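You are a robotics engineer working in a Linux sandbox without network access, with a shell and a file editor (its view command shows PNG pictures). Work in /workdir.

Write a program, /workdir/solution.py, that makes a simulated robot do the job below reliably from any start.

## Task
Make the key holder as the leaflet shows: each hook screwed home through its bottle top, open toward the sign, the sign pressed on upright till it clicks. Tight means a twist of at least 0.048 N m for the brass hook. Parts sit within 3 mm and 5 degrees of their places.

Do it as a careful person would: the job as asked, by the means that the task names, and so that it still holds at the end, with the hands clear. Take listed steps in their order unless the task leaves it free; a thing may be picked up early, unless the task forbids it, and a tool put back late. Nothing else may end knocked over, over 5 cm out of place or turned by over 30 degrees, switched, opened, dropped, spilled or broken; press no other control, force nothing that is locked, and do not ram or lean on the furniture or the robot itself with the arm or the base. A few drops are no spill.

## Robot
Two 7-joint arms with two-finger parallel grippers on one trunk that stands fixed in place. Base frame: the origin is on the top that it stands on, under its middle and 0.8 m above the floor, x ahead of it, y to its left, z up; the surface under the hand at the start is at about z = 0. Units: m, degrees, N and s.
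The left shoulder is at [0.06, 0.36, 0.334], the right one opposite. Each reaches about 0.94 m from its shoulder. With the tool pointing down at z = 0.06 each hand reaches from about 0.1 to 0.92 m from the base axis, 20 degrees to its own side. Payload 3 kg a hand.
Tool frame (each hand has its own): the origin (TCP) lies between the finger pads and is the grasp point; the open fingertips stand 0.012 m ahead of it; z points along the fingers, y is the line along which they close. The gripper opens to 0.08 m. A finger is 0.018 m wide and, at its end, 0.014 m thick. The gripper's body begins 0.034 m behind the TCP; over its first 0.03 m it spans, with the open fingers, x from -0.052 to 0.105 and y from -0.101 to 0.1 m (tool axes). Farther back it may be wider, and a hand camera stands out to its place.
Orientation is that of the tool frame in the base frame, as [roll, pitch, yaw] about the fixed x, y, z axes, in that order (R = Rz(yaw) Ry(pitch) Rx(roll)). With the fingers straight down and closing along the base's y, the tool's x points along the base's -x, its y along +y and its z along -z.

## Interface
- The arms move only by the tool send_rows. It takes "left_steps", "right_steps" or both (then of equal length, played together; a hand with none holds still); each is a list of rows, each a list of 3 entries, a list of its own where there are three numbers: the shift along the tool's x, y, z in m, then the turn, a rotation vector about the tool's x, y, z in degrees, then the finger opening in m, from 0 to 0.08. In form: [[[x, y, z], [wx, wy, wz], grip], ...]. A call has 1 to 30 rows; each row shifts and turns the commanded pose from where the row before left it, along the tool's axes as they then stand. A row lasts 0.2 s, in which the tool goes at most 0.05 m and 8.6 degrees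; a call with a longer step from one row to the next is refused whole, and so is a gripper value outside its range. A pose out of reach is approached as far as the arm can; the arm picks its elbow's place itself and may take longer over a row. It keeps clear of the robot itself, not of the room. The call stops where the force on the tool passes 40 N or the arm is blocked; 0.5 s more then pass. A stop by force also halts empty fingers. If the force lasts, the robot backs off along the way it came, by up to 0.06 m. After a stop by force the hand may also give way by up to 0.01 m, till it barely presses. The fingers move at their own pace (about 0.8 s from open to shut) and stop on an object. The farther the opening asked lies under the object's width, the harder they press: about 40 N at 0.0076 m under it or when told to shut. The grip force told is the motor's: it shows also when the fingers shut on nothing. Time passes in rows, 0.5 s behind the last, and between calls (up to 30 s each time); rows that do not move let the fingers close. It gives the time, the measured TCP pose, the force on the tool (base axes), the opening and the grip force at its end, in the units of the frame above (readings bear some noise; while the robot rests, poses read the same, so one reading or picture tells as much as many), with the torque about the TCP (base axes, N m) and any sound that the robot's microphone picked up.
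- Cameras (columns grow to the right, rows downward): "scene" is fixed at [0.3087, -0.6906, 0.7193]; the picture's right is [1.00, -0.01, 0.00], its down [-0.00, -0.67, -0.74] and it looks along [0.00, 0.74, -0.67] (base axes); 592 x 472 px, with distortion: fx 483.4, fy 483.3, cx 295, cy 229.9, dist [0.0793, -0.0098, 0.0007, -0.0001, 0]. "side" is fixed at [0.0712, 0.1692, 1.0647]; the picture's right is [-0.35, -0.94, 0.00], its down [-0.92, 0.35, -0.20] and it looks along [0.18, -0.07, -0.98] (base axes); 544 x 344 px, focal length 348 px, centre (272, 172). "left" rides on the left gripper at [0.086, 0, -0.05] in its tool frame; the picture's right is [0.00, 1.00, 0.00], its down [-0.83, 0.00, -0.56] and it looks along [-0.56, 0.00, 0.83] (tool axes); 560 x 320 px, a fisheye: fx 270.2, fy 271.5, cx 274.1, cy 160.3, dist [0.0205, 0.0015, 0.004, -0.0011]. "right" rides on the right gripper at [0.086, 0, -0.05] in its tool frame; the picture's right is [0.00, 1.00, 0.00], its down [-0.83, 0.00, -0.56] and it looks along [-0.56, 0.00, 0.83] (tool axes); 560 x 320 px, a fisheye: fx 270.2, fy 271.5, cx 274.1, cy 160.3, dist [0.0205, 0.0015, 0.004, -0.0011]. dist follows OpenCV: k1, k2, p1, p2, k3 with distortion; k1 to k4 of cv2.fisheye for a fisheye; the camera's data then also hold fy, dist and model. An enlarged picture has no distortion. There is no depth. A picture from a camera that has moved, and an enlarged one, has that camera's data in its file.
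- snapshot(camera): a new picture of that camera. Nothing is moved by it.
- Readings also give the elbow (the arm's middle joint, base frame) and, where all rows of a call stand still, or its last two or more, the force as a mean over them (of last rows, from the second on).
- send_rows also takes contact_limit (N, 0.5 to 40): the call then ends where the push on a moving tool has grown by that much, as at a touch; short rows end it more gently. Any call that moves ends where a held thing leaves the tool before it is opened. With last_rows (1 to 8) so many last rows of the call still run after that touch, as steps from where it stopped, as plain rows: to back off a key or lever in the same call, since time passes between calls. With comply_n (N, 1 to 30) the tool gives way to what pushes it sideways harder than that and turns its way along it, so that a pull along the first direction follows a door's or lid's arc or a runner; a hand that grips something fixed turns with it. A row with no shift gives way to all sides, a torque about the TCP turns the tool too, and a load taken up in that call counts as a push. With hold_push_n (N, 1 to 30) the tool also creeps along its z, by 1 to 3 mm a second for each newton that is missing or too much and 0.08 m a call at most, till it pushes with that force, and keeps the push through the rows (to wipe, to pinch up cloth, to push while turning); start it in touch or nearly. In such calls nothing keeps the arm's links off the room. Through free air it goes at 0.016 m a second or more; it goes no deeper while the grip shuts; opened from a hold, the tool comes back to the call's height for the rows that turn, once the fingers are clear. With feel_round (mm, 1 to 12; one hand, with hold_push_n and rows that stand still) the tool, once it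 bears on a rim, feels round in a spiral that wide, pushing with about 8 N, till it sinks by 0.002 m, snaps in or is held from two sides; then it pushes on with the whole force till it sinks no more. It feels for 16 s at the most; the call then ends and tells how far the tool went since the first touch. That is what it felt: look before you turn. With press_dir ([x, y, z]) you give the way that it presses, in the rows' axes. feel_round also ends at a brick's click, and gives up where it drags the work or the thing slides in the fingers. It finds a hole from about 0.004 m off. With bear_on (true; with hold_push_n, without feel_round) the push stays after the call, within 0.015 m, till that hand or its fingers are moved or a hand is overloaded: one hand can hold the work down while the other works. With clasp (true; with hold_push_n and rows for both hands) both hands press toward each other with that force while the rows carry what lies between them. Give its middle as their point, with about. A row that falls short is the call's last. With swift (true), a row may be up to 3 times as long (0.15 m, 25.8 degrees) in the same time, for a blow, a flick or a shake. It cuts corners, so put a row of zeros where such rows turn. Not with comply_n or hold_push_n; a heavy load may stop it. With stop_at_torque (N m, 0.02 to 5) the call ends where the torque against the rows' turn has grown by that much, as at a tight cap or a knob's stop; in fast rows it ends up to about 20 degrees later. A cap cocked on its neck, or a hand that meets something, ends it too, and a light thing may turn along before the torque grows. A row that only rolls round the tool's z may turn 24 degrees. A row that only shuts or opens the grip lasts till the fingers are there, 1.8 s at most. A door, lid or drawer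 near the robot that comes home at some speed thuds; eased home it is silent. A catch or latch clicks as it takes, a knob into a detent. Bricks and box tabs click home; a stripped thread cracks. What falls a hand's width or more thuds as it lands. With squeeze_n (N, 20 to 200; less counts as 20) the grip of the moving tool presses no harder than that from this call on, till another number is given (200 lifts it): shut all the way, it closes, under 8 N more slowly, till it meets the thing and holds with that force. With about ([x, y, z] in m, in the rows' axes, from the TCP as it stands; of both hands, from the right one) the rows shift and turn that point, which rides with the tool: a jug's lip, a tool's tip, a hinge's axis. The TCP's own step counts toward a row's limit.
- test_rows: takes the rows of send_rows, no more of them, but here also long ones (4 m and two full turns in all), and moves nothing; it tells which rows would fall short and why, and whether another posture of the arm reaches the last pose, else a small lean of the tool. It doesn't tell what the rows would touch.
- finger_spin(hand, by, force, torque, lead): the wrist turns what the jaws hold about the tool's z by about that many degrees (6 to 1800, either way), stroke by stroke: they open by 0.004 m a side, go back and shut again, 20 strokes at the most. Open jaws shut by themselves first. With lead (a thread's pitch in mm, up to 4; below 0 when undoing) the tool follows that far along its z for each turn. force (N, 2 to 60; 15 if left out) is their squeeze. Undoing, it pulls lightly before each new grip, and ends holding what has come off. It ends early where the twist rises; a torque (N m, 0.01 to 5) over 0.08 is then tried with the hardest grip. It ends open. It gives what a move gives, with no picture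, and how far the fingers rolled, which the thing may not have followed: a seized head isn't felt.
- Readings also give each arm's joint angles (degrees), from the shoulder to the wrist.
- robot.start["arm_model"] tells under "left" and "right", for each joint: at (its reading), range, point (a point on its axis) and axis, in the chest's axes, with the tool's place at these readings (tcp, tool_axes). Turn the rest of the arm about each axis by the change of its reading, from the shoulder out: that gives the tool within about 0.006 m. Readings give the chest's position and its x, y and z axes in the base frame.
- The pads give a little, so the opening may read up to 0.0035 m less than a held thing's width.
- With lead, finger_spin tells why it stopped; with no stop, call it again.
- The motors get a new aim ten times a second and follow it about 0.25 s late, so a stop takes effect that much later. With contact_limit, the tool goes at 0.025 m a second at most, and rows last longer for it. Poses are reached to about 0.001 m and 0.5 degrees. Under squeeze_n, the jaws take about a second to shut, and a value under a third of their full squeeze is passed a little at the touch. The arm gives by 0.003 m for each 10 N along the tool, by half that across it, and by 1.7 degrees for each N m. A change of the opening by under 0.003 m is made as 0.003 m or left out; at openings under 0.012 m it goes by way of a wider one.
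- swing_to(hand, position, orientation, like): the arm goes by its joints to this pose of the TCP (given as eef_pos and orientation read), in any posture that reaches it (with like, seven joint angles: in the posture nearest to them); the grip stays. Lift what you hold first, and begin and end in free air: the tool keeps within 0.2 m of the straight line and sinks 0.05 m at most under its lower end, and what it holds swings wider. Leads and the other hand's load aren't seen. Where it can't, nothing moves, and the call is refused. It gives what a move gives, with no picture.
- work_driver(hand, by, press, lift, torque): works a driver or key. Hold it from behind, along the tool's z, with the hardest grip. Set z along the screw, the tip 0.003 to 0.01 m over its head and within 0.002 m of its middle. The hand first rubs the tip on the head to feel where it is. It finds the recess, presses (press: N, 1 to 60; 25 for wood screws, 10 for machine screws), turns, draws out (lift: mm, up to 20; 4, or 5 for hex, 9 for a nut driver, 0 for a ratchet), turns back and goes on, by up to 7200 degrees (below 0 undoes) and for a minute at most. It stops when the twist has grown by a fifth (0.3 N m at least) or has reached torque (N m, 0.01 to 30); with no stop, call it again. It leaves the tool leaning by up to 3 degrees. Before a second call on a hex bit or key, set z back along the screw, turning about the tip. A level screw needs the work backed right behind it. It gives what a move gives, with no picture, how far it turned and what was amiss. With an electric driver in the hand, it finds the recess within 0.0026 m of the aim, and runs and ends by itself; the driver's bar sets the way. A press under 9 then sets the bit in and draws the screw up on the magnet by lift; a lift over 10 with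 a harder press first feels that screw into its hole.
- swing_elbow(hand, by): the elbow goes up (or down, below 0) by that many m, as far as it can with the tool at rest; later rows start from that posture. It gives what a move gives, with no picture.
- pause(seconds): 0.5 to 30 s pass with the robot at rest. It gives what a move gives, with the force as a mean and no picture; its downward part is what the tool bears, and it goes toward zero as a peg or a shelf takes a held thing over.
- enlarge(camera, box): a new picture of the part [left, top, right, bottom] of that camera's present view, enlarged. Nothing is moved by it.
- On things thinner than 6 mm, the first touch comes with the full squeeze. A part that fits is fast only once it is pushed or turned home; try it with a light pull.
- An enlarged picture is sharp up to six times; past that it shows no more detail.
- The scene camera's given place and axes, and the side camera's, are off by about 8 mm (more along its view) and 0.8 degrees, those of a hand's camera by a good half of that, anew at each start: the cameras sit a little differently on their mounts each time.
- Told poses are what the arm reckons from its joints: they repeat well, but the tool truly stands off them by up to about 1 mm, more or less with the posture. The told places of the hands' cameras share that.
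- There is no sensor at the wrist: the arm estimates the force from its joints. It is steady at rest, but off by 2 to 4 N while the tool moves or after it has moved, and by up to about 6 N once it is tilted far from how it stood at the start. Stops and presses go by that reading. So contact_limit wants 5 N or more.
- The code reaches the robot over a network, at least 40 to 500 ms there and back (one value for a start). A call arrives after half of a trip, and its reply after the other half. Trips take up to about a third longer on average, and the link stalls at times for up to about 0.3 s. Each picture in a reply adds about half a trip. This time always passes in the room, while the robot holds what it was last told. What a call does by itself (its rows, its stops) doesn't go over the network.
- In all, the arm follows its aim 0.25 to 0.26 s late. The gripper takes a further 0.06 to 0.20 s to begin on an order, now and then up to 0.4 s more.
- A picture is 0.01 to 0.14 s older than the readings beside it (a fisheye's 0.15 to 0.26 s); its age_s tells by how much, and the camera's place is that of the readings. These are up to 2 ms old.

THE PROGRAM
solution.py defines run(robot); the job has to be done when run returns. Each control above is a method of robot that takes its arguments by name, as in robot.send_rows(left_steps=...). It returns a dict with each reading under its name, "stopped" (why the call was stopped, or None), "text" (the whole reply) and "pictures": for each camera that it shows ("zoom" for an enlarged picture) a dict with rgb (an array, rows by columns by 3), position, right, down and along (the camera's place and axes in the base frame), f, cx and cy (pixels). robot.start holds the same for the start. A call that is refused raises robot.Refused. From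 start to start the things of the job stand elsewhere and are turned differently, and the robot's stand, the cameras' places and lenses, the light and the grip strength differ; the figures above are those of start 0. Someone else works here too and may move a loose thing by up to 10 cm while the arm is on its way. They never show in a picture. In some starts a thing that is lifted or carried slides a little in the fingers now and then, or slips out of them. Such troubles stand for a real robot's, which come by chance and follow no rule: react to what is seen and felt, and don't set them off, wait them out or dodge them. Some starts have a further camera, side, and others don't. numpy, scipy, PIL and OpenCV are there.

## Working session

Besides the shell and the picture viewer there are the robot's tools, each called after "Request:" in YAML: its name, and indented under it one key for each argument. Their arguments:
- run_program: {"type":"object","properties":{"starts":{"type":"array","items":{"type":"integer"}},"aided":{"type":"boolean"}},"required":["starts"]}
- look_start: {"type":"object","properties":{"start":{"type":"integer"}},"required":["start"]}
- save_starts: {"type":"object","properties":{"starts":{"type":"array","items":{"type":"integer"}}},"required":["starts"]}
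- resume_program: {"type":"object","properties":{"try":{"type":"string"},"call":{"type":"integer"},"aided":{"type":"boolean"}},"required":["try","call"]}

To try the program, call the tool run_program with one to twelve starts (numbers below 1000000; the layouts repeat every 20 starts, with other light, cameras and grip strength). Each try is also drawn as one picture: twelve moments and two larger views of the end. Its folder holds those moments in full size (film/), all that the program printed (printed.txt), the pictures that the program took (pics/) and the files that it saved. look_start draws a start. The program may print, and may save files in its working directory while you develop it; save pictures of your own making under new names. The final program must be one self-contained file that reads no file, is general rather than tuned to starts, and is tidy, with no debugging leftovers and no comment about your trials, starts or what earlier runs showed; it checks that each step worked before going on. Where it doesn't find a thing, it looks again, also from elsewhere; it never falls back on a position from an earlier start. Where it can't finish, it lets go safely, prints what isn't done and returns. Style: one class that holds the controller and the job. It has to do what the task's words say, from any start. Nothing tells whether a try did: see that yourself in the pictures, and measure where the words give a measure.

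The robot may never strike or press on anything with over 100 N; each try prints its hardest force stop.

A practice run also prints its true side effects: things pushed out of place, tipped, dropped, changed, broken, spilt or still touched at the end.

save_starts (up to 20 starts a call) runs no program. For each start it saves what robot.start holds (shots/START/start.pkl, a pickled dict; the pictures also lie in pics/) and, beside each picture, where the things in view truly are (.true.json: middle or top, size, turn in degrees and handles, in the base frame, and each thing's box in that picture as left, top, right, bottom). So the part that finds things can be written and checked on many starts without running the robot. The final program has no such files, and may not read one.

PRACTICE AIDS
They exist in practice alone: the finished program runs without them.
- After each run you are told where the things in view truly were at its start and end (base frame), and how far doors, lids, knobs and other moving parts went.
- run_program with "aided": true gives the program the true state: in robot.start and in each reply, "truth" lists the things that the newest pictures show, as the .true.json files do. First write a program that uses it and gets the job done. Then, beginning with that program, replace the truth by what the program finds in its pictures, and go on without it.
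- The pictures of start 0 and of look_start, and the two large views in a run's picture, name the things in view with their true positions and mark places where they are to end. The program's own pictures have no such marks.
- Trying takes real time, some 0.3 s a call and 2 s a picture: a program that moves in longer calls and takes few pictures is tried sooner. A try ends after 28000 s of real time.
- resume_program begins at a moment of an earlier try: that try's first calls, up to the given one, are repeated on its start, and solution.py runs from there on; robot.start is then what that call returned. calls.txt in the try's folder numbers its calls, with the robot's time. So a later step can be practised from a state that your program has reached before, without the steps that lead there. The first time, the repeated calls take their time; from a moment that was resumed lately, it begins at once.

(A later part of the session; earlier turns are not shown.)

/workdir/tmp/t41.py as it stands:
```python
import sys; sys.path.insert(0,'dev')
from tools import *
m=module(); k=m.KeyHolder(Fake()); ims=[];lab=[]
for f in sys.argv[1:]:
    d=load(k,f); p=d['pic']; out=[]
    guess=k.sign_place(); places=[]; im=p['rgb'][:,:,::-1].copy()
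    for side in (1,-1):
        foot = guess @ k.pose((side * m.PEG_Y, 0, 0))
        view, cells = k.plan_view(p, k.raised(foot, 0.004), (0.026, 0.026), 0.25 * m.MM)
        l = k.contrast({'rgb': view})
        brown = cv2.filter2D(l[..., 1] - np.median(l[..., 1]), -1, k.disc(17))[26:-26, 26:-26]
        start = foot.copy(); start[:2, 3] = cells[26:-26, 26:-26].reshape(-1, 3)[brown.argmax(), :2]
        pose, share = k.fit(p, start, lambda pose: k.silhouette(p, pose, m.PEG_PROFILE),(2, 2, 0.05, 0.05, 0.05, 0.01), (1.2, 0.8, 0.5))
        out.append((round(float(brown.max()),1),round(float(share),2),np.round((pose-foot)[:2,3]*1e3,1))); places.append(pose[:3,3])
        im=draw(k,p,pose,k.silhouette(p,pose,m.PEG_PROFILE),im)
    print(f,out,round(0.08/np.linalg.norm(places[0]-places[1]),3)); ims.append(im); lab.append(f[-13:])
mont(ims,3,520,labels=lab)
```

```bash
cd /workdir && ls runs/*/d*_pegs.pkl | wc -l; ls runs/0[56]*/d*_pegs.pkl | wc -l; timeout 550 python3 tmp/t41.py $(ls runs/0[56]*/d*_pegs.pkl | tail -90) | sed 's/array//g' | cut -c1-170
```

```text
76
38
runs/050_start128/d049_pegs.pkl [(22.8, 0.98, ([-0.5, -0.3])), (26.3, 1.0, ([-0.2, -0. ]))] 0.997
runs/050_start130/d042_pegs.pkl [(24.7, 0.97, ([ 0.5, -1.7])), (24.0, 1.0, ([ 0.9, -1.5]))] 0.998
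runs/052_start113/d042_pegs.pkl [(18.4, 0.61, ([-2.3, -0.1])), (21.8, 0.79, ([-1.5, -0.5]))] 1.005
runs/052_start113/d048_pegs.pkl [(16.2, 0.61, ([-1.8,  0. ])), (19.2, 0.83, ([-1.5, -0.4]))] 1.004
runs/052_start154/d042_pegs.pkl [(25.8, 1.0, ([-0.6,  0.1])), (28.9, 0.95, ([-0.5,  0.3]))] 0.998
runs/052_start158/d046_pegs.pkl [(22.3, 1.0, ([-0.1,  0.5])), (25.4, 0.97, ([-0. ,  0.8]))] 0.997
runs/053_start113/d042_pegs.pkl [(19.5, 0.57, ([-1.3, -0.1])), (22.6, 0.66, ([-1. , -0.7]))] 1.008
runs/053_start122/d048_pegs.pkl [(24.3, 1.0, ([-0.5,  0.8])), (28.1, 0.97, ([-0.4,  0.7]))] 1.0
runs/053_start137/d048_pegs.pkl [(24.4, 1.0, ([0. , 0.9])), (27.3, 0.97, ([0.1, 1. ]))] 0.999
runs/053_start149/d042_pegs.pkl [(33.0, 0.76, ([-1.4,  0.3])), (30.5, 0.67, ([-1.1,  0.1]))] 1.003
runs/053_start154/d038_pegs.pkl [(24.0, 1.0, ([-0.3, -0.2])), (26.6, 0.95, ([-0.2, -0.2]))] 1.0
runs/053_start156/d044_pegs.pkl [(20.4, 0.79, ([-0. , -0.2])), (20.2, 0.96, ([0.8, 0.3]))] 0.994
runs/062_start168/d044_pegs.pkl [(25.4, 0.74, ([-0.1, -0.4])), (25.8, 0.98, ([ 0. , -0.5]))] 1.002
runs/062_start200/d040_pegs.pkl [(26.7, 0.97, ([ 3. , -0.5])), (25.6, 1.0, ([ 2.3, -0.3]))] 0.998
runs/062_start208/d044_pegs.pkl [(19.7, 0.91, ([0.5, 0. ])), (19.9, 0.98, ([0.5, 0.1]))] 0.999
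runs/062_start210/d045_pegs.pkl [(22.5, 1.0, ([ 1.3, -1.2])), (22.4, 1.0, ([ 1.8, -0.7]))] 0.994
runs/062_start211/d051_pegs.pkl [(23.2, 0.98, ([ 1. , -1.3])), (24.1, 1.0, ([ 1.4, -0.9]))] 0.995
runs/062_start212/d052_pegs.pkl [(27.5, 1.0, ([1.1, 0.2])), (26.8, 1.0, ([0.8, 0.2]))] 0.999
runs/062_start213/d040_pegs.pkl [(19.7, 1.0, ([-0.4,  0.3])), (23.0, 0.88, ([-0.1,  0.5]))] 0.997
runs/062_start214/d038_pegs.pkl [(24.5, 1.0, ([-0.8,  0.1])), (27.4, 1.0, ([-0.7, -0. ]))] 1.001
runs/062_start216/d048_pegs.pkl [(23.1, 1.0, ([-0.8, -0. ])), (23.0, 1.0, ([ 0.1, -0.2]))] 1.002
runs/062_start217/d050_pegs.pkl [(22.0, 1.0, ([-0.4,  0.3])), (26.6, 0.95, ([-0.3,  0.4]))] 0.999
runs/062_start218/d046_pegs.pkl [(19.8, 0.57, ([-0.1,  0.8])), (18.4, 0.52, ([-0. ,  0.7]))] 1.002
runs/062_start219/d042_pegs.pkl [(23.8, 0.74, ([-0.7, -0.8])), (24.2, 0.81, ([-0.3, -0.9]))] 1.002
runs/063_start220/d040_pegs.pkl [(20.1, 1.0, ([-0.7, -0.3])), (20.0, 1.0, ([-1. , -0.6]))] 1.003
runs/063_start228/d044_pegs.pkl [(24.1, 0.98, ([ 0.5, -1. ])), (23.2, 1.0, ([ 0.9, -0.7]))] 0.996
runs/063_start230/d042_pegs.pkl [(24.7, 0.91, ([ 1. , -0.4])), (23.5, 1.0, ([ 1.1, -0.2]))] 0.997
runs/063_start231/d059_pegs.pkl [(22.2, 0.95, ([ 0.4, -1.3])), (22.3, 1.0, ([ 1.6, -1.3]))] 1.0
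runs/063_start232/d044_pegs.pkl [(24.0, 0.72, ([ 1.6, -1.2])), (24.8, 0.93, ([ 1.7, -0.9]))] 0.996
runs/063_start236/d042_pegs.pkl [(22.7, 1.0, ([0.2, 0.6])), (23.0, 1.0, ([-0.1,  0.6]))] 1.001
runs/063_start237/d046_pegs.pkl [(22.6, 0.71, ([1.4, 0.8])), (22.4, 0.93, ([0.5, 1. ]))] 0.997
runs/063_start238/d044_pegs.pkl [(19.7, 1.0, ([-0.3,  0.3])), (19.9, 1.0, ([-0.3,  0.5]))] 0.997
runs/063_start239/d042_pegs.pkl [(28.8, 0.97, ([0.1, 0.3])), (26.6, 1.0, ([ 0.1, -0. ]))] 1.004
runs/063_start248/d042_pegs.pkl [(21.2, 0.72, ([0. , 0.9])), (21.7, 0.91, ([0.1, 0.7]))] 1.002
runs/063_start252/d063_pegs.pkl [(27.8, 0.67, ([-0.3, -0.9])), (27.8, 0.48, ([-0.5, -1. ]))] 1.001
runs/063_start252/d065_pegs.pkl [(26.9, 0.67, ([-0.8, -0.5])), (26.6, 0.47, ([-1.1, -0.8]))] 1.004
runs/063_start252/d067_pegs.pkl [(29.3, 0.64, ([-0.6, -0.7])), (27.7, 0.5, ([-0.8, -0.9]))] 1.002
runs/063_start257/d054_pegs.pkl [(21.0, 1.0, ([ 1.2, -1.4])), (22.7, 1.0, ([ 1.4, -0.9]))] 0.993
```

```bash
cd /workdir && timeout 550 python3 tmp/t41.py $(ls runs/0[0-4]*/d*_pegs.pkl runs/051*/d*_pegs.pkl 2>/dev/null) 2>&1 | sed 's/array//g' | cut -c1-170
```

```text
runs/020_start6/d058_pegs.pkl [(20.6, 1.0, ([-1.1,  0.6])), (20.3, 1.0, ([0.2, 0.3]))] 1.004
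runs/022_start16/d042_pegs.pkl [(27.2, 0.88, ([-0.5, -1.2])), (27.2, 1.0, ([-0.7, -1.1]))] 0.999
runs/022_start2/d050_pegs.pkl [(23.1, 1.0, ([-0.3, -0.2])), (24.3, 0.97, ([-0.3, -0.1]))] 0.999
runs/023_start23/d046_pegs.pkl [(21.1, 1.0, ([-0.7,  1. ])), (23.9, 1.0, ([-0.7,  1. ]))] 1.0
runs/023_start28/d042_pegs.pkl [(26.1, 1.0, ([ 0.5, -1.8])), (25.8, 1.0, ([ 0.6, -1.8]))] 1.0
runs/023_start32/d164_pegs.pkl [(20.8, 1.0, ([-0.3,  0.9])), (23.1, 1.0, ([-0.5,  1.4]))] 0.993
runs/024_start40/d043_pegs.pkl [(23.5, 0.88, ([1.4, 2. ])), (21.9, 0.85, ([0.5, 1.2]))] 1.01
runs/024_start41/d041_pegs.pkl [(25.6, 1.0, ([-0.6, -0.3])), (22.9, 1.0, ([-0.6, -0.2]))] 0.999
runs/024_start45/d040_pegs.pkl [(24.1, 0.78, ([-0.1, -0.8])), (23.4, 0.83, ([-0.7, -0.9]))] 1.001
runs/024_start47/d038_pegs.pkl [(23.7, 1.0, ([ 0.3, -1.3])), (23.3, 1.0, ([ 0.6, -1.1]))] 0.997
runs/024_start49/d042_pegs.pkl [(24.3, 1.0, ([-0.9,  0.1])), (27.8, 0.98, ([-0.7,  0.4]))] 0.997
runs/024_start50/d042_pegs.pkl [(25.0, 1.0, ([ 1.7, -1.7])), (24.5, 1.0, ([ 1.5, -0.9]))] 0.99
runs/024_start51/d055_pegs.pkl [(26.4, 1.0, ([ 1.4, -0.9])), (25.8, 1.0, ([ 0.9, -0.7]))] 0.998
runs/024_start53/d040_pegs.pkl [(22.9, 1.0, ([-0.3,  0.4])), (24.9, 1.0, ([-0.1,  0.6]))] 0.997
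runs/024_start55/d052_pegs.pkl [(29.6, 0.74, ([-0.7, -0.6])), (28.5, 0.61, ([-1. , -1.2]))] 1.007
runs/024_start57/d044_pegs.pkl [(27.6, 1.0, ([0.1, 0.2])), (31.4, 0.97, ([0. , 0.4]))] 0.998
runs/024_start58/d042_pegs.pkl [(19.3, 1.0, ([-1.1, -0.1])), (21.3, 1.0, ([-0.9,  0. ]))] 0.998
runs/024_start59/d040_pegs.pkl [(21.0, 1.0, ([ 1.3, -0.5])), (20.1, 0.83, ([ 1. , -0.3]))] 0.997
runs/035_start68/d048_pegs.pkl [(21.4, 1.0, ([ 0.1, -1. ])), (21.7, 1.0, ([-0. , -0.9]))] 0.999
runs/035_start72/d054_pegs.pkl [(22.0, 0.8, ([-0.7,  0.7])), (24.3, 0.78, ([-0.8,  0.3]))] 1.006
runs/035_start76/d044_pegs.pkl [(24.2, 1.0, ([ 0.4, -0.2])), (24.0, 1.0, ([-0.2, -0.3]))] 1.0
runs/035_start91/d048_pegs.pkl [(28.1, 0.93, ([ 0.7, -1.9])), (29.1, 1.0, ([ 1.3, -1.3]))] 0.992
runs/036_start19/d054_pegs.pkl [(25.6, 0.97, ([0.3, 0.6])), (25.3, 1.0, ([-0.5,  0.3]))] 1.004
runs/036_start76/d058_pegs.pkl [(24.1, 1.0, ([-0.7, -3.2])), (24.4, 1.0, ([-1.4, -3.3]))] 1.002
runs/037_start16/d048_pegs.pkl [(24.2, 0.93, ([-0.9, -0.8])), (24.2, 1.0, ([-0.2, -0.3]))] 0.994
runs/037_start72/d056_pegs.pkl [(24.8, 0.9, ([-0.6,  1.2])), (24.0, 0.98, ([-0.6,  0.9]))] 1.004
runs/037_start76/d052_pegs.pkl [(23.9, 1.0, ([-0.5, -1.9])), (24.0, 1.0, ([-0.3, -2. ]))] 1.001
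runs/037_start91/d048_pegs.pkl [(28.6, 0.95, ([ 0.2, -1.5])), (29.5, 1.0, ([ 0.8, -0.8]))] 0.992
runs/038_start72/d044_pegs.pkl [(24.6, 1.0, ([ 0.9, -0.1])), (24.5, 1.0, ([0.7, 0.1]))] 0.997
runs/038_start76/d045_pegs.pkl [(25.1, 1.0, ([ 0.4, -0.4])), (24.6, 1.0, ([-0.4,  0. ]))] 0.994
runs/038_start91/d050_pegs.pkl [(29.2, 0.81, ([ 0.2, -1.7])), (30.7, 1.0, ([ 0.9, -1.3]))] 0.995
runs/038_start96/d044_pegs.pkl [(28.1, 0.71, ([-0.7,  1.2])), (26.8, 0.57, ([-1.2,  0.6]))] 1.008
runs/042_start105/d044_pegs.pkl [(21.1, 1.0, ([0.7, 0.5])), (21.3, 1.0, ([0.6, 0.6]))] 0.999
runs/042_start113/d042_pegs.pkl [(17.7, 0.8, ([-0.8,  0.4])), (19.3, 0.86, ([-0.6,  0.2]))] 1.003
runs/042_start116/d042_pegs.pkl [(21.5, 1.0, ([0.4, 0.3])), (20.2, 1.0, ([0.5, 0.5]))] 0.998
runs/042_start119/d042_pegs.pkl [(21.7, 1.0, ([-0.2, -1.5])), (20.9, 1.0, ([-0.2, -1.2]))] 0.996
runs/045_start119/d022_pegs.pkl [(25.1, 1.0, ([ 0.3, -2. ])), (24.6, 1.0, ([ 0.4, -1.8]))] 0.997
runs/046_start119/d025_pegs.pkl [(20.7, 1.0, ([ 0.2, -1.8])), (20.3, 1.0, ([ 0.3, -1.6]))] 0.997
```

```bash
cd /workdir && cat src/d_find.py src/e_job.py
```

```text
    # ---- Finding the work ----

    def seat(self, colour):
        return self.plaque @ self.pose((SEAT_X, (2 - list(TOPS).index(colour)) * SEAT_PITCH, SEAT_FLOOR))

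    def sign_place(self):
        return self.plaque @ self.pose((SIGN_X, 0, PLAQUE[5]), -90 * UP)

    def place_of(self, name):
        return self.seat(name) if name in TOPS else self.sign_place()

    def loose(self):
        return [name for name in (*TOPS, 'sign') if name not in self.done]

    @staticmethod
    def title(name):
        return name + ' top' if name in TOPS else name

    def spot_plaque(self, picture):
        """The frame of the plaque, if a picture shows all of it."""
        step = 2 * MM
        view, cells = self.plan_view(picture, self.pose((0.4, 0, PLAQUE[5])), (0.7, 1.4), step)
        teal = cv2.morphologyEx((self.likeness(view, TEAL) > 0.5).astype(np.uint8), cv2.MORPH_OPEN, np.ones((5, 5)))
        for blob in cv2.findContours(teal, cv2.RETR_EXTERNAL, cv2.CHAIN_APPROX_SIMPLE)[0]:
            (column, row), sides, angle = cv2.minAreaRect(blob)
            if np.allclose(np.sort(sides) * step, (2 * PLAQUE[1], 2 * PLAQUE[3]), atol=0.02):
                heading = (angle + 90 * (sides[0] > sides[1]) + 90) % 180 - 90
                return self.pose(cells[0, 0] * (1, 1, 0) + (column * step, row * step, 0), heading * UP)
        return None

    def overview(self, hand, point):
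        """A picture straight down from high over a point of the table."""
        self.use(hand)
        self.travel(self.viewpoint(hand, np.r_[point, 0.0], 0.42, 180, 34), 0.08)
        return self.photo()

    def survey(self):
        """Finds the plaque, trues up both hand cameras on it and notes where the parts lie."""
        for hand in SIDE:
            self.hand = hand
            self.move(self.raised(self.aim[hand], max(0.0, PARK_HEIGHT - self.aim[hand][2, 3])))
            self.park()
        for point in ((0.33, 0.12), (0.33, -0.05), (0.33, 0.3), (0.45, 0.0)):
            picture = self.overview('left', point)
            self.plaque = self.spot_plaque(picture)
            if self.plaque is not None:
                break
        else:
            raise RuntimeError('the plaque is nowhere in sight')
        self.parts = {colour + ' hook': self.rack_place(colour) for colour in TOPS}
        self.calibrate(picture)
        self.calibrate(self.overview('right', self.carry(self.plaque, (0.03, -0.15, 0))[:2]))
        self.parts.update({colour + ' hook': self.rack_place(colour) for colour in TOPS})
        return True

    def calibrate(self, overview):
        """Finds how the hand's camera truly sits from views of the pilot holes, then reads its overview."""
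        hand, side, pictures = self.hand, SIDE[self.hand], []
        for along, heading, lean in ((-0.03, 180, 30), (-0.07, 180, 0), (-0.03, 180 - 80 * side, 0),
                                     (-0.01, 180 - 160 * side, 0)):
            target = self.carry(self.plaque, (SEAT_X, along * side, SEAT_FLOOR))
            self.travel(self.viewpoint(hand, target, 0.23, self.heading_of(self.plaque) + heading, lean))
            pictures.append(self.photo())
        holes = np.array([self.between(self.plaque, self.seat(colour))[:3, 3] for colour in TOPS])
        plaque, change = self.plaque, np.zeros(10)

        def trued(change):
            error = self.pose(change[:3] * MM, change[3:6])
            return ([{**picture, 'eye': self.told_camera(picture) @ error} for picture in pictures], error,
                    plaque @ self.pose(change[6:9] * MM, change[9] * UP))

        def misses(change):
            views, _, frame = trued(change)
            return np.concatenate([self.project(views[view], self.carry(frame, hole)) - pixel
                                   for view, hole, pixel in seen] + [0.2 * change / (5, 5, 5, 1, 1, 1, 9, 9, 0.7, 3)])

        for leeway in (0.013, 0.004):
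            views, _, frame = trued(change)
            seen = [(view, hole, self.find_hole(views[view], point, PILOT_RADIUS, leeway, TEAL))
                    for view in range(len(views)) for hole, point in zip(holes, self.carry(frame, holes))
                    if self.in_view(views[view], point)]
            seen = [sighting for sighting in seen if sighting[2] is not None]
            change = least_squares(misses, change, loss='soft_l1', f_scale=0.4).x
        if len(seen) < 9 or np.median(np.abs(misses(change))) > 0.5:
            raise RuntimeError("the plaque's seats don't show")
        _, self.mount_error[hand], self.plaque = trued(change)
        self.notice({**overview, 'eye': self.told_camera(overview) @ self.mount_error[hand]}, self.loose())

    def resting(self, name, point, heading=0.0):
        """The pose in which a part whose middle is over a point most likely lies."""
        x, y, _ = self.carry(np.linalg.inv(self.plaque), point)
        over = np.array([x - np.clip(x, *BOARD[:2]), y - np.clip(y, *BOARD[2:4]), 0.0])
        beyond = np.linalg.norm(over)
        if 0 < beyond < 0.013 and name in TOPS:
            middle = self.pose((x, y, 0.012), 30 * np.cross(UP, over / beyond))
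            return self.plaque @ middle @ self.pose((0, 0, -TOP_HEIGHT / 2))
        on_plaque = abs(x) < PLAQUE[1] and abs(y) < PLAQUE[3]
        height = PLAQUE[5] if on_plaque else BOARD[5] if beyond < 0.005 else 0.0
        return self.plaque @ self.pose((x, y, height), (heading - self.heading_of(self.plaque)) * UP)

    def spot_top(self, view, cells, colour, step):
        """How well a plan view shows a round patch of a top's colour that stands out all round, and at which cell."""
        patch = cv2.filter2D(view.astype(np.float32), -1, self.disc(round(0.012 / step)))
        tinted = cv2.filter2D(self.likeness(view, TOPS[colour]), -1, self.disc(round(0.013 / step)))
        inside, smooth = self.contrast({'rgb': patch}), cv2.GaussianBlur(self.contrast({'rgb': view}), (0, 0), 1)
        steps = [np.linalg.norm(np.roll(smooth, np.round(shift[:2]).astype(int), (0, 1)) - inside, axis=2)
                 for shift in self.ring(0.025 / step, count=16)]
        score = tinted * self.likeness(patch, TOPS[colour]) * np.tanh(np.sort(steps, 0)[1:5].mean(0) / 25)
        return score.max(), cells.reshape(-1, 3)[score.argmax()], 0.0

    def spot_sign(self, view, cells, step):
        """How well a plan view shows a white bar with a dark word between its ends, at which cell and heading."""
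        lab, side = self.contrast({'rgb': view}), max(view.shape) + 40
        brightest = np.percentile(lab[..., 0], 99)
        best = (0.0, None, 0.0)
        for heading in range(0, 180, 6):
            turn = cv2.getRotationMatrix2D((view.shape[1] / 2, view.shape[0] / 2), heading, 1)
            turn[:, 2] += (side - np.array(view.shape[1::-1])) / 2
            turned = cv2.warpAffine(lab, turn, (side, side))

            def patch(x, y, length, width):
                mean = cv2.blur(turned, (round(length / step), round(width / step)))
                return np.roll(mean, (-round(y / step), -round(x / step)), (0, 1))

            ends = np.array([patch(x, 0, 0.03, 0.018) for x in (-0.04, 0.04)])
            around = np.array([patch(0, y, 0.1, 0.01) for y in (-0.03, 0.03)]
                              + [patch(x, 0, 0.01, 0.022) for x in (-0.075, 0.075)])
            light, word = ends[..., 0].min(0), patch(0, 0, 0.038, 0.018)[..., 0]
            score = (np.clip(2.5 * light / brightest - 1, 0, 1)
                     * np.clip(2 - np.hypot(ends[..., 1], ends[..., 2]).max(0) / 12, 0, 1)
                     * np.tanh(np.linalg.norm(around - ends.mean(0), axis=3).min(0) / 10)
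                     * np.tanh((light - word) / 8) * np.clip(5 * word / (light + 1) - 1.7, 0, 1))
            if score.max() > best[0]:
                row, column = np.unravel_index(score.argmax(), score.shape)
                shift = np.r_[cv2.invertAffineTransform(turn) @ (column, row, 1) * step, 0]
                best = (score.max(), cells[0, 0] + self.plaque[:3, :3] @ shift, heading + self.heading_of(self.plaque))
        return best

    def notice(self, picture, names):
        """Notes where a wide picture shows some parts. Returns the names of those that it shows."""
        step, height, shown = 2 * MM, 0.018, []
        view, cells = self.plan_view(picture, self.plaque @ self.pose((WATCHED_X, 0, height)), WATCHED, step)
        eye = picture['eye'][:3, 3]
        view[(np.linalg.norm(cells - eye, axis=2) > 2.4 * eye[2]) | ~self.in_view(picture, cells)] = 0
        for name in names:
            score, point, heading = (self.spot_top(view, cells, name, step) if name in TOPS
                                     else self.spot_sign(view, cells, step))
            known = self.parts.get(name)
            # A faint likeness is enough to find a lost part, but doesn't outweigh where one is known to be.
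            if score < (0.42 if known is None else 0.6):
                continue
            face = self.resting(name, point)[2, 3] + (0.008 if name in TOPS else SIGN[5])
            pose = self.resting(name, eye + (point - eye) * (eye[2] - face) / (eye[2] - point[2]), heading)
            doubt = 0.01 + 0.006 * np.linalg.norm((point - eye)[:2]) / eye[2]
            if known is None or (np.linalg.norm((pose - known)[:2, 3]) > doubt and self.in_view(picture, known[:3, 3])):
                self.parts[name] = pose
            if np.linalg.norm((pose - self.parts[name])[:2, 3]) <= doubt:
                shown.append(name)
        return shown

    def overviews(self):
        """Wide pictures from several places, one by one; after a vain look they begin at another one."""
        side = SIDE[self.hand or 'left']
        places = np.array([(0.03, 0.1), (0.03, 0.3), (0.12, 0.0), (0.03, -0.1), (0.03, -0.3), (-0.03, 0.0)])
        for x, y in np.roll(places, -len(self.vain_views), 0):
            hand = 'left' if (y or 1) * side > 0 else 'right'
            yield self.overview(hand, self.carry(self.plaque, (x, y * side, 0))[:2])

    def search(self, name):
        self.parts.pop(name, None)
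        if not any(name in self.notice(picture, self.loose()) for picture in self.overviews()):
            raise RuntimeError(f'the {self.title(name)} is nowhere in sight')

    def near_seat(self, colour, pose):
        return np.linalg.norm((pose - self.seat(colour))[:2, 3]) < 0.012

    def measure(self, name):
        """Looks closely at a part from where the hand is. Tells whether its pose is now known well."""
        before = self.parts[name]
        wide = self.photo()
        self.notice(wide, [other for other in self.loose() if other in TOPS])
        # A sighting farther off stands only if the part doesn't show where it was.
        guess = self.parts[name] if np.linalg.norm((self.parts[name] - before)[:2, 3]) < 0.025 else before
        if name in TOPS:
            picture = self.photo(self.carry(guess, self.ring(0.03, TOP_HEIGHT / 2, 8)))
            pose = self.fit_top(picture, name, guess, 0.012, 42, (20, 20, 5, 30, 30, 0.01), self.near_seat(name, guess))
        else:
            level = self.pose(guess[:3, 3] * (1, 1, 0), self.heading_of(guess) * UP)
            guesses = [guess] + [level @ self.pose(height * UP, (*tilt, 0)) for height, *tilt in SIGN_LIES]
            pose = self.fit_sign(wide, guesses, (5, 5, 3, 15, 5, 5))
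        if pose is not None:
            self.parts[name] = pose
        return pose is not None

    # ---- Picking up and putting down ----

    def top_holds(self, pose, leans, fine):
        """The ways to hold a top: the tool's pose, the cost, and its lean to the top if it can be seated held so."""
        axis, middle, holds = pose[:3, 2], self.carry(pose, TOP_HEIGHT / 2 * UP), []
        rises = (0, 0.0012, 0.0024) if fine and self.tilt_of(pose) > 8 else (0,)
        for lean, heading in self.combinations(leans, range(0, 360, 5 if fine else 15)):
            ahead, aside = self.pose(turn=heading * UP)[:3, :2].T
            across = -np.degrees(np.arctan2(axis @ aside, axis[2]))
            for roll in {int(np.clip(across, -most, most) / 3) * 3 for most in ((0, 6, 9, 12) if fine else (0, 9))}:
                tool = self.pose(turn=roll * ahead) @ self.downward((0, 0, 0), heading, lean)
                x, y, z = axis @ tool[:3, :3]
                skew, slant = abs(np.degrees(np.arcsin(y))), np.degrees(np.arctan2(x, -z))
                steep = max(0.0, abs(slant) / 45 - 1)
                height = TOP_GRIP - TOP_HEIGHT / 2 - 0.002 * steep - 0.0045 * np.clip((skew - 5) / 10, 0, 1)
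                tool[:3, 3] = middle + height * tool[:3, :3] @ (x, 0, z) / np.hypot(x, z)
                awkward = max(slant, -2 * slant) / 45 + skew / 12
                kind = round(slant / 5) * 5 if skew < 5 and -4 < slant < 34 else None
                holds += [(self.raised(self.backed(tool, 0.008 * steep), rise), awkward + rise / 0.0015, kind)
                          for rise in rises]
        return holds

    def sign_holds(self, pose, leans, fine):
        """The ways to hold the sign: the tool's pose, the cost, and which end it holds if it can be mounted held so."""
        rolls = (0, 8, -8, 16, -16) if self.tilt_of(pose) > 8 else (0,)
        ends = [(SEAT_PITCH / 2, 180), (-SEAT_PITCH / 2, 0), (0, 0), (0, 180)]
        ends += self.combinations((-0.048, -0.02, 0.02, 0.048), (0, 180)).tolist() if fine else []
        return [(pose @ self.downward((along, 0, SIGN_GRIP + rise + abs(lean) * 0.04 * MM), heading, lean)
                 @ self.pose(turn=(roll, 0, 0)), max(lean, -2 * lean) / 45 + abs(roll) / 16 + rise / 0.004,
                 (heading, rise) if abs(along) == SEAT_PITCH / 2 and lean == roll == 0 else None)
                for along, heading in ends
                for lean, roll, rise in self.combinations(leans, rolls, (0, 0.002, 0.004))]

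    def approaches(self, tool, points, obstacles, upright=False):
        """For each hand that can come to a pose: the cost, the hand and the poses of its last stretch."""
        poses = [self.raised(tool, rise) if upright else self.backed(tool, rise) for rise in (0.055, 0.025, 0.0)]
        strains = {hand: max(self.strain(hand, pose) for pose in poses) for hand in SIDE}
        if min(strains.values()) == np.inf:
            return []
        room = min(self.room(pose, points, obstacles) for pose in poses)
        if room < 1.2 * MM:
            return []
        cost = max(0.0, 1 - room / 0.005) * 2 + self.tilt_of(tool) / 60
        return [(cost + strain, hand, poses) for hand, strain in strains.items() if strain < np.inf]

    def settings(self, name, in_hand, place):
        """The ways to bring a part, held so, to a place; a top may lie there turned any way."""
        obstacles, points = self.obstacles(but=name), self.body(GAP)
        tool = self.pose(-place[:3, 3]) @ place @ np.linalg.inv(in_hand)
        return [way for heading in (range(0, 360, 15) if name in TOPS else (0,))
                for way in self.approaches(self.pose(place[:3, 3], heading * UP) @ tool, points, obstacles, True)]
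< truncated lines 246-279 >
...t:
                way = self.first_in_reach(self.grasps(name, self.parts[name], FINE_LEANS, fine=True))
            if way is None:
                exact = self.slide_free(name) if exact else self.measure_from_above(name)
            elif exact and self.close(self.aim[self.hand], way[2][0], 0.015, 20):
                return way
            elif exact and detours > 3:
                self.travel(way[2][0], 0.06)
                return way
            else:
                self.travel(way[2][0], 0.06)
                if self.faces_camera(name):
                    exact = self.measure(name)
                if not exact:
                    exact = self.measure_from_above(name)
            if exact and self.in_place(name):
                return None
        raise RuntimeError(f"the {self.title(name)} doesn't show clearly")

    def pick_up(self, name, above, near, grasp):
        self.opening[self.hand] = GAP
        self.move(above, 0.02)
        self.settle_at(near)
        if self.feel_to(grasp, 0.004, enough=0.0015) > 0.003:
            self.blocked_grasps.append(grasp)
            self.move(above, 0.02)
            raise RuntimeError(f'the fingers met something at the {self.title(name)}')
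        self.set_opening(0.0, squeeze_n=25 if name in TOPS else 40)
        if not 0.026 < self.width() < 0.034:
            self.set_opening(GAP)
            self.move(above, 0.02)
            raise RuntimeError(f'the fingers missed the {self.title(name)}')
        self.held = (name, self.between(self.measured(self.hand), self.parts[name]), self.width())
        self.move(self.raised(near, 0.004), 0.015)

    def slides(self, name, start, obstacles):
        """The cost and the shift of each slide that takes a part, lying flat, to where it can be picked up."""
        solid, ways = np.array(self.shape(name)[0][0][:4]), []
        core = (self.ring(TOP_RADIUS - 0.003, 0.006, 16) if name in TOPS
                else self.filled((*(solid - 0.003 * np.sign(solid)), 0.006, 0.006), 0.01))
        for shift in np.vstack([self.ring(length, count=24) for length in (0.015, 0.03, 0.05, 0.07, 0.1, 0.13)]):
            end = self.pose(shift) @ start
            astray = np.abs(self.between(self.plaque, end)[:2, 3] - (WATCHED_X, 0)) > WATCHED / 2 - 0.03
            if astray.any() or any(abs(self.resting(name, point)[2, 3] - start[2, 3]) > MM
                                   for point in end[:3, 3] + self.ring(0.012, count=4)):
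                continue
            room = min(self.room(self.pose(shift * share) @ start, core, obstacles) for share in np.linspace(0.2, 1, 5))
            if room > MM:
                onward = min([way[0] for way in self.grasps(name, end, (0, 30))] + [np.inf])
                ways.append((onward + 20 * np.linalg.norm(shift) + max(0.0, 2 - room / 0.002), shift))
        return sorted([way for way in ways if way[0] < np.inf], key=lambda way: way[0])

    def presses(self, point, shut, obstacles):
        """The best ways to set the lowest edge of the shut fingers down at or near a point: cost, hand and poses."""
        ways = []
        for aside in np.vstack([np.zeros(3), self.ring(0.005, count=4)]):
            for lean, heading in self.combinations((-30, -15, 0, 15, 30, 38, 46), range(0, 360, 15)):
                tool = self.downward(point + aside, heading, lean) @ self.pose((0.009 * np.sign(lean), 0, -FINGERTIP))
                ways += [(cost + 60 * np.linalg.norm(aside) + abs(lean) / 20, hand, poses)
                         for cost, hand, poses in self.approaches(tool, shut, obstacles, True)]
        return sorted(ways, key=lambda way: way[0])[:150]

    def slide_free(self, name):
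        """Slides a part that the fingers can't get round to a place where they can. Tells if it was then measured."""
        lying, obstacles, shut = self.parts[name], self.obstacles(but=name), self.body(0.0)
        floor = min((0.0, BOARD[5], PLAQUE[5]), key=lambda height: abs(height - lying[2, 3]))
        flat = self.pose((*lying[:2, 3], floor), self.heading_of(lying) * UP)
        slides, ways = self.slides(name, flat, obstacles), []
        for cost, hand, poses in self.presses(self.carry(flat, self.shape(name)[0][0][5] * UP), shut, obstacles):
            for onward, shift in slides:
                slid = [self.pose(shift * share) @ poses[-1] for share in (0.5, 1)]
                slid.append(self.backed(slid[-1], 0.055))
                strain = max(self.strain(hand, pose) for pose in slid)
                if strain < 0.7 and all(self.room(pose, shut, obstacles) > 0.002 for pose in slid):
                    ways.append((cost + onward + 2 * strain, hand, poses + slid, shift))
                    break
        way = self.first_in_reach(ways)
        if way is None:
            raise RuntimeError(f'no hand can get at the {self.title(name)}')
        _, hand, (above, _, touch, *_), shift = way
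        self.travel(above, 0.0)
        self.settle_at(self.raised(touch, 0.012))
        self.feel_to(self.raised(touch, -0.004), 0.0015, enough=0.005)
        if self.measured(hand)[2, 3] > touch[2, 3] - 0.003:
            self.move(self.pose(shift) @ self.aim[hand], 0.004, hold_push_n=6, press_dir=(-touch[2, :3]).tolist(),
                      contact_limit=15)
            self.aim[hand] = self.measured(hand)
            self.parts[name] = self.pose((self.aim[hand] - touch)[:3, 3] * (1, 1, 0)) @ flat
        self.move(self.backed(self.aim[hand], 0.055), 0.02)
        return self.measure_from_above(name)

    def measure_from_above(self, name):
        """Looks closely at a part with the camera well over it, each time from a side not tried lately.

        Tells whether it shows; if it doesn't, and wasn't seen elsewhere, its place is forgotten.
        """
        before = self.parts[name]
        obstacles, points = self.obstacles(), self.body(0.08)
        sides = self.combinations((0, 0.05), range(0, 360, 30), (0, 17, 34, 55))
        views = [(hand, self.viewpoint(hand, before[:3, 3], 0.17 + far, heading, lean), abs(lean - 30) / 40 + 25 * far)
                 for hand in SIDE for far, heading, lean in sides]
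        way = self.first_in_reach([(cost + self.strain(hand, tool) + self.effort(hand, tool)
                                    + sum(self.close(tool, other, 0.1, 45) for other in self.vain_views), hand, [tool])
                                   for hand, tool, cost in views if self.room(tool, points, obstacles) > 0.016])
        if way is not None:
            self.travel(way[2][0], 0.08)
            if self.measure(name):
                return True
            self.vain_views.append(way[2][0])
        if np.linalg.norm((self.parts[name] - before)[:2, 3]) < 0.008:
            del self.parts[name]
        return False

    def in_place(self, name):
        pose, place = self.parts[name], self.place_of(name)
        off = self.between(place, pose)
        if name in TOPS:
            return np.linalg.norm(off[:2, 3]) < 0.006 and abs(off[2, 3]) < 0.003 and self.tilt_of(pose) < 3.5
        return np.linalg.norm(off[:2, 3]) < 0.005 and abs(off[2, 3]) < 0.003 and np.linalg.norm(self.turn_of(off)) < 3

    def let_go(self, pose):
        """Opens the fingers round a part that now rests in a pose, and draws the hand back."""
        name, self.held = self.held[0], None
        self.parts[name] = pose
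        self.set_opening(GAP)
        self.move(self.backed(self.aim[self.hand], 0.055), 0.03, rest=2)

    def spare_places(self, name):
        """Free places where a part can be put down to be taken anew."""
        if name in TOPS:
            places = [self.pose((0.028, y, PLAQUE[5])) for y in (-0.15, -0.1, 0.1, 0.15)]
            places += [self.pose((x, y, BOARD[5])) for x in (-0.05, 0.05) for y in (-0.25, 0.25)]
        else:
            places = [self.pose((x, y, BOARD[5]), heading * UP) for x in (-0.02, 0.06) for y in (-0.275, 0.275)
                      for heading in range(0, 360, 30)]
        points = self.filled(self.shape(name)[0][0], 0.012)
        obstacles = self.obstacles(but=name)
        return [self.plaque @ place for place in places
                if self.room(self.raised(self.plaque @ place, 0.007), points, obstacles) > 0.006]

    def put_down(self):
        """Sets the held part down where a hand can take it well and bring it to its place."""
        name, in_hand, _ = self.held
        now = self.aim[self.hand] @ in_hand
        bottom = self.filled(self.shape(name)[0][0][:4] + (0, 0), 1)
        ways = []
        for place in self.spare_places(name):
            onward = None
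            for share in (0, 0.5, 1) if self.tilt_of(now) > 8 else (0,):
                askew = self.pose(turn=share * self.swing(now[:3, 2]) @ now[:3, :3])
                askew = self.raised(askew, -self.carry(askew, bottom * (0.8 if name in TOPS else 1))[:, 2].min())
                level = place if name not in TOPS else self.pose(place[:3, 3])
                for cost, hand, poses in self.settings(name, in_hand, level @ askew):
                    if hand == self.hand:
                        if onward is None:
                            onward = min([way[0] for way in self.grasps(name, place, (0,))] + [9.0])
                        ways.append((cost + onward + share + np.linalg.norm((place - now)[:3, 3])
                                     + self.effort(hand, poses[0]), hand, poses, place))
        way = self.first_in_reach(ways)
        if way is None:
            raise RuntimeError(f'there is no room to put the {self.title(name)} down')
        _, near, rest = way[2]
        self.travel(near)
        self.feel_to(self.raised(rest, -0.004), 0.003, enough=0.006)
        self.let_go(way[3])

    def bring(self, place, height):
        """Carries the held part to a height over a place. Tells whether the hand can get there."""
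        name, in_hand, _ = self.held
        way = self.first_in_reach([(cost + self.effort(hand, poses[0]), hand, poses) for cost, hand, poses
                                   in self.settings(name, in_hand, place) if hand == self.hand])
        if way is not None:
            self.travel(self.raised(way[2][-1], height))
        return way is not None

    # ---- The tops ----

    def seat_top(self, colour):
        """One go at putting a top into its seat. Tells whether it is seen to sit there."""
        way = self.come_to(colour)
        if way is None:
            return True
        self.pick_up(colour, *way[2])
        if not (way[3] and self.bring(self.raised(self.seat(colour), 0.003), 0.035) and self.lower_top(colour)):
            self.put_down()
            return False
        return self.measure(colour) and self.in_place(colour)

    def lower_top(self, colour):
        """Looks at the held top over its seat and sets it in. Tells whether both showed well enough for that."""
        guess = self.aim[self.hand] @ self.held[1]
        around = self.ring(0.022, 0.006, 8)
        picture = self.photo(np.vstack([self.carry(guess, around), self.carry(self.seat(colour), around)]))
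        top = self.fit_top(picture, colour, guess, 0.008, 24, (4, 4, 3, 10, 10, 0.01))
        seat = self.fit_seat(picture, colour)
        if top is None or seat is None:
            return False
        level = self.pose(turn=-self.swing(top[:3, 2])) @ top
        level[:3, 3] = seat[:3, 3]
        goal = level @ self.between(top, picture['tool'])
        self.held = (colour, self.between(picture['tool'], top), self.held[2])
        if self.strain(self.hand, goal) == np.inf or self.room(
                self.raised(goal, 0.004), self.body(GAP), self.obstacles()) < 0.002:
            return False
        self.settle_at(self.raised(goal, 0.009))
        self.feel_to(self.raised(goal, -0.001), 0.0012, enough=0.0035)
        # Fingertips that open while they lie on the plaque can catch on the seat's rim.
        self.move(self.raised(self.aim[self.hand], 0.002))
        self.let_go(seat)
        return True

    # ---- The sign ----

    def mount_sign(self, name):
        """One go at putting the sign on its pegs and pressing it home. Tells whether it clicked."""
        way = self.come_to(name)
        if way is not None:
            self.pick_up(name, *way[2])
            if not (way[3] and self.lower_sign()):
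                self.put_down()
                return False
            if not (self.measure(name) and self.in_place(name)):
                return False
        return self.press_sign()

    def lower_sign(self):
        """Looks at the held sign and the pegs beside it, and sets it on them. Tells whether that could be done."""
        place, self.clicked = self.sign_place(), False
        way = self.first_in_reach([way for way in self.settings('sign', self.held[1], place) if way[1] == self.hand])
        if way is None:
            return False
        for aside, height in ((0.058, 0.05), (0.07, 0.04), (0.05, 0.035)):
            self.travel(self.pose(self.plaque[:3, :3] @ (-aside, 0, height)) @ way[2][-1])
            picture = self.photo()
            sign = self.fit_sign(picture, [picture['tool'] @ self.held[1]], (5, 2, 3, 2, 10, 2))
            pegs = self.fit_pegs(self.photo(self.carry(place, self.filled((-0.052, 0.052, -0.01, 0.01, 0, 0.008), 1))))
            if sign is not None and pegs is not None:
                break
        else:
            return False
        self.held = ('sign', self.between(picture['tool'], sign), self.held[2])
        goal = pegs @ np.linalg.inv(self.held[1])
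        if self.strain(self.hand, goal) == np.inf or self.room(goal, self.body(GAP), self.obstacles()) < 0.002:
            return False
        self.move(self.raised(goal, 0.04), 0.02)
        self.settle_at(self.raised(goal, 0.013))
        self.feel_to(self.raised(goal, -0.001), 0.0012, enough=0.0035)
        self.let_go(pegs)
        return True

    def press_sign(self):
        """Presses on the sign's middle with the shut fingers. Tells whether it clicked or lay home under full force."""
        face = self.carry(self.sign_place(), (0, 0, SIGN[5] + FINGERTIP))
        obstacles, points = self.obstacles(but='sign'), self.body(0.0)
        way = self.first_in_reach([way for heading in (0, 180) for way in self.approaches(
            self.downward(face, self.heading_of(self.plaque) + heading), points, obstacles)])
        if way is None:
            return False
        above, _, touch = way[2]
        self.travel(above)
        self.set_opening(0.0, squeeze_n=40)
        self.settle_at(self.raised(touch, 0.011))
        self.feel_to(self.raised(touch, -0.003), 0.002, enough=0.006)
        for _ in range(18):
            full_force = self.reading[self.hand + '_wrist_force'][2] > 34
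            if self.clicked or full_force:
                break
            self.move(self.raised(self.aim[self.hand], -MM), rest=1, contact_limit=40)
        home = full_force and (self.measured(self.hand) - touch)[2, 3] < MM
        self.move(above, 0.02, rest=1)
        return self.clicked or home
```

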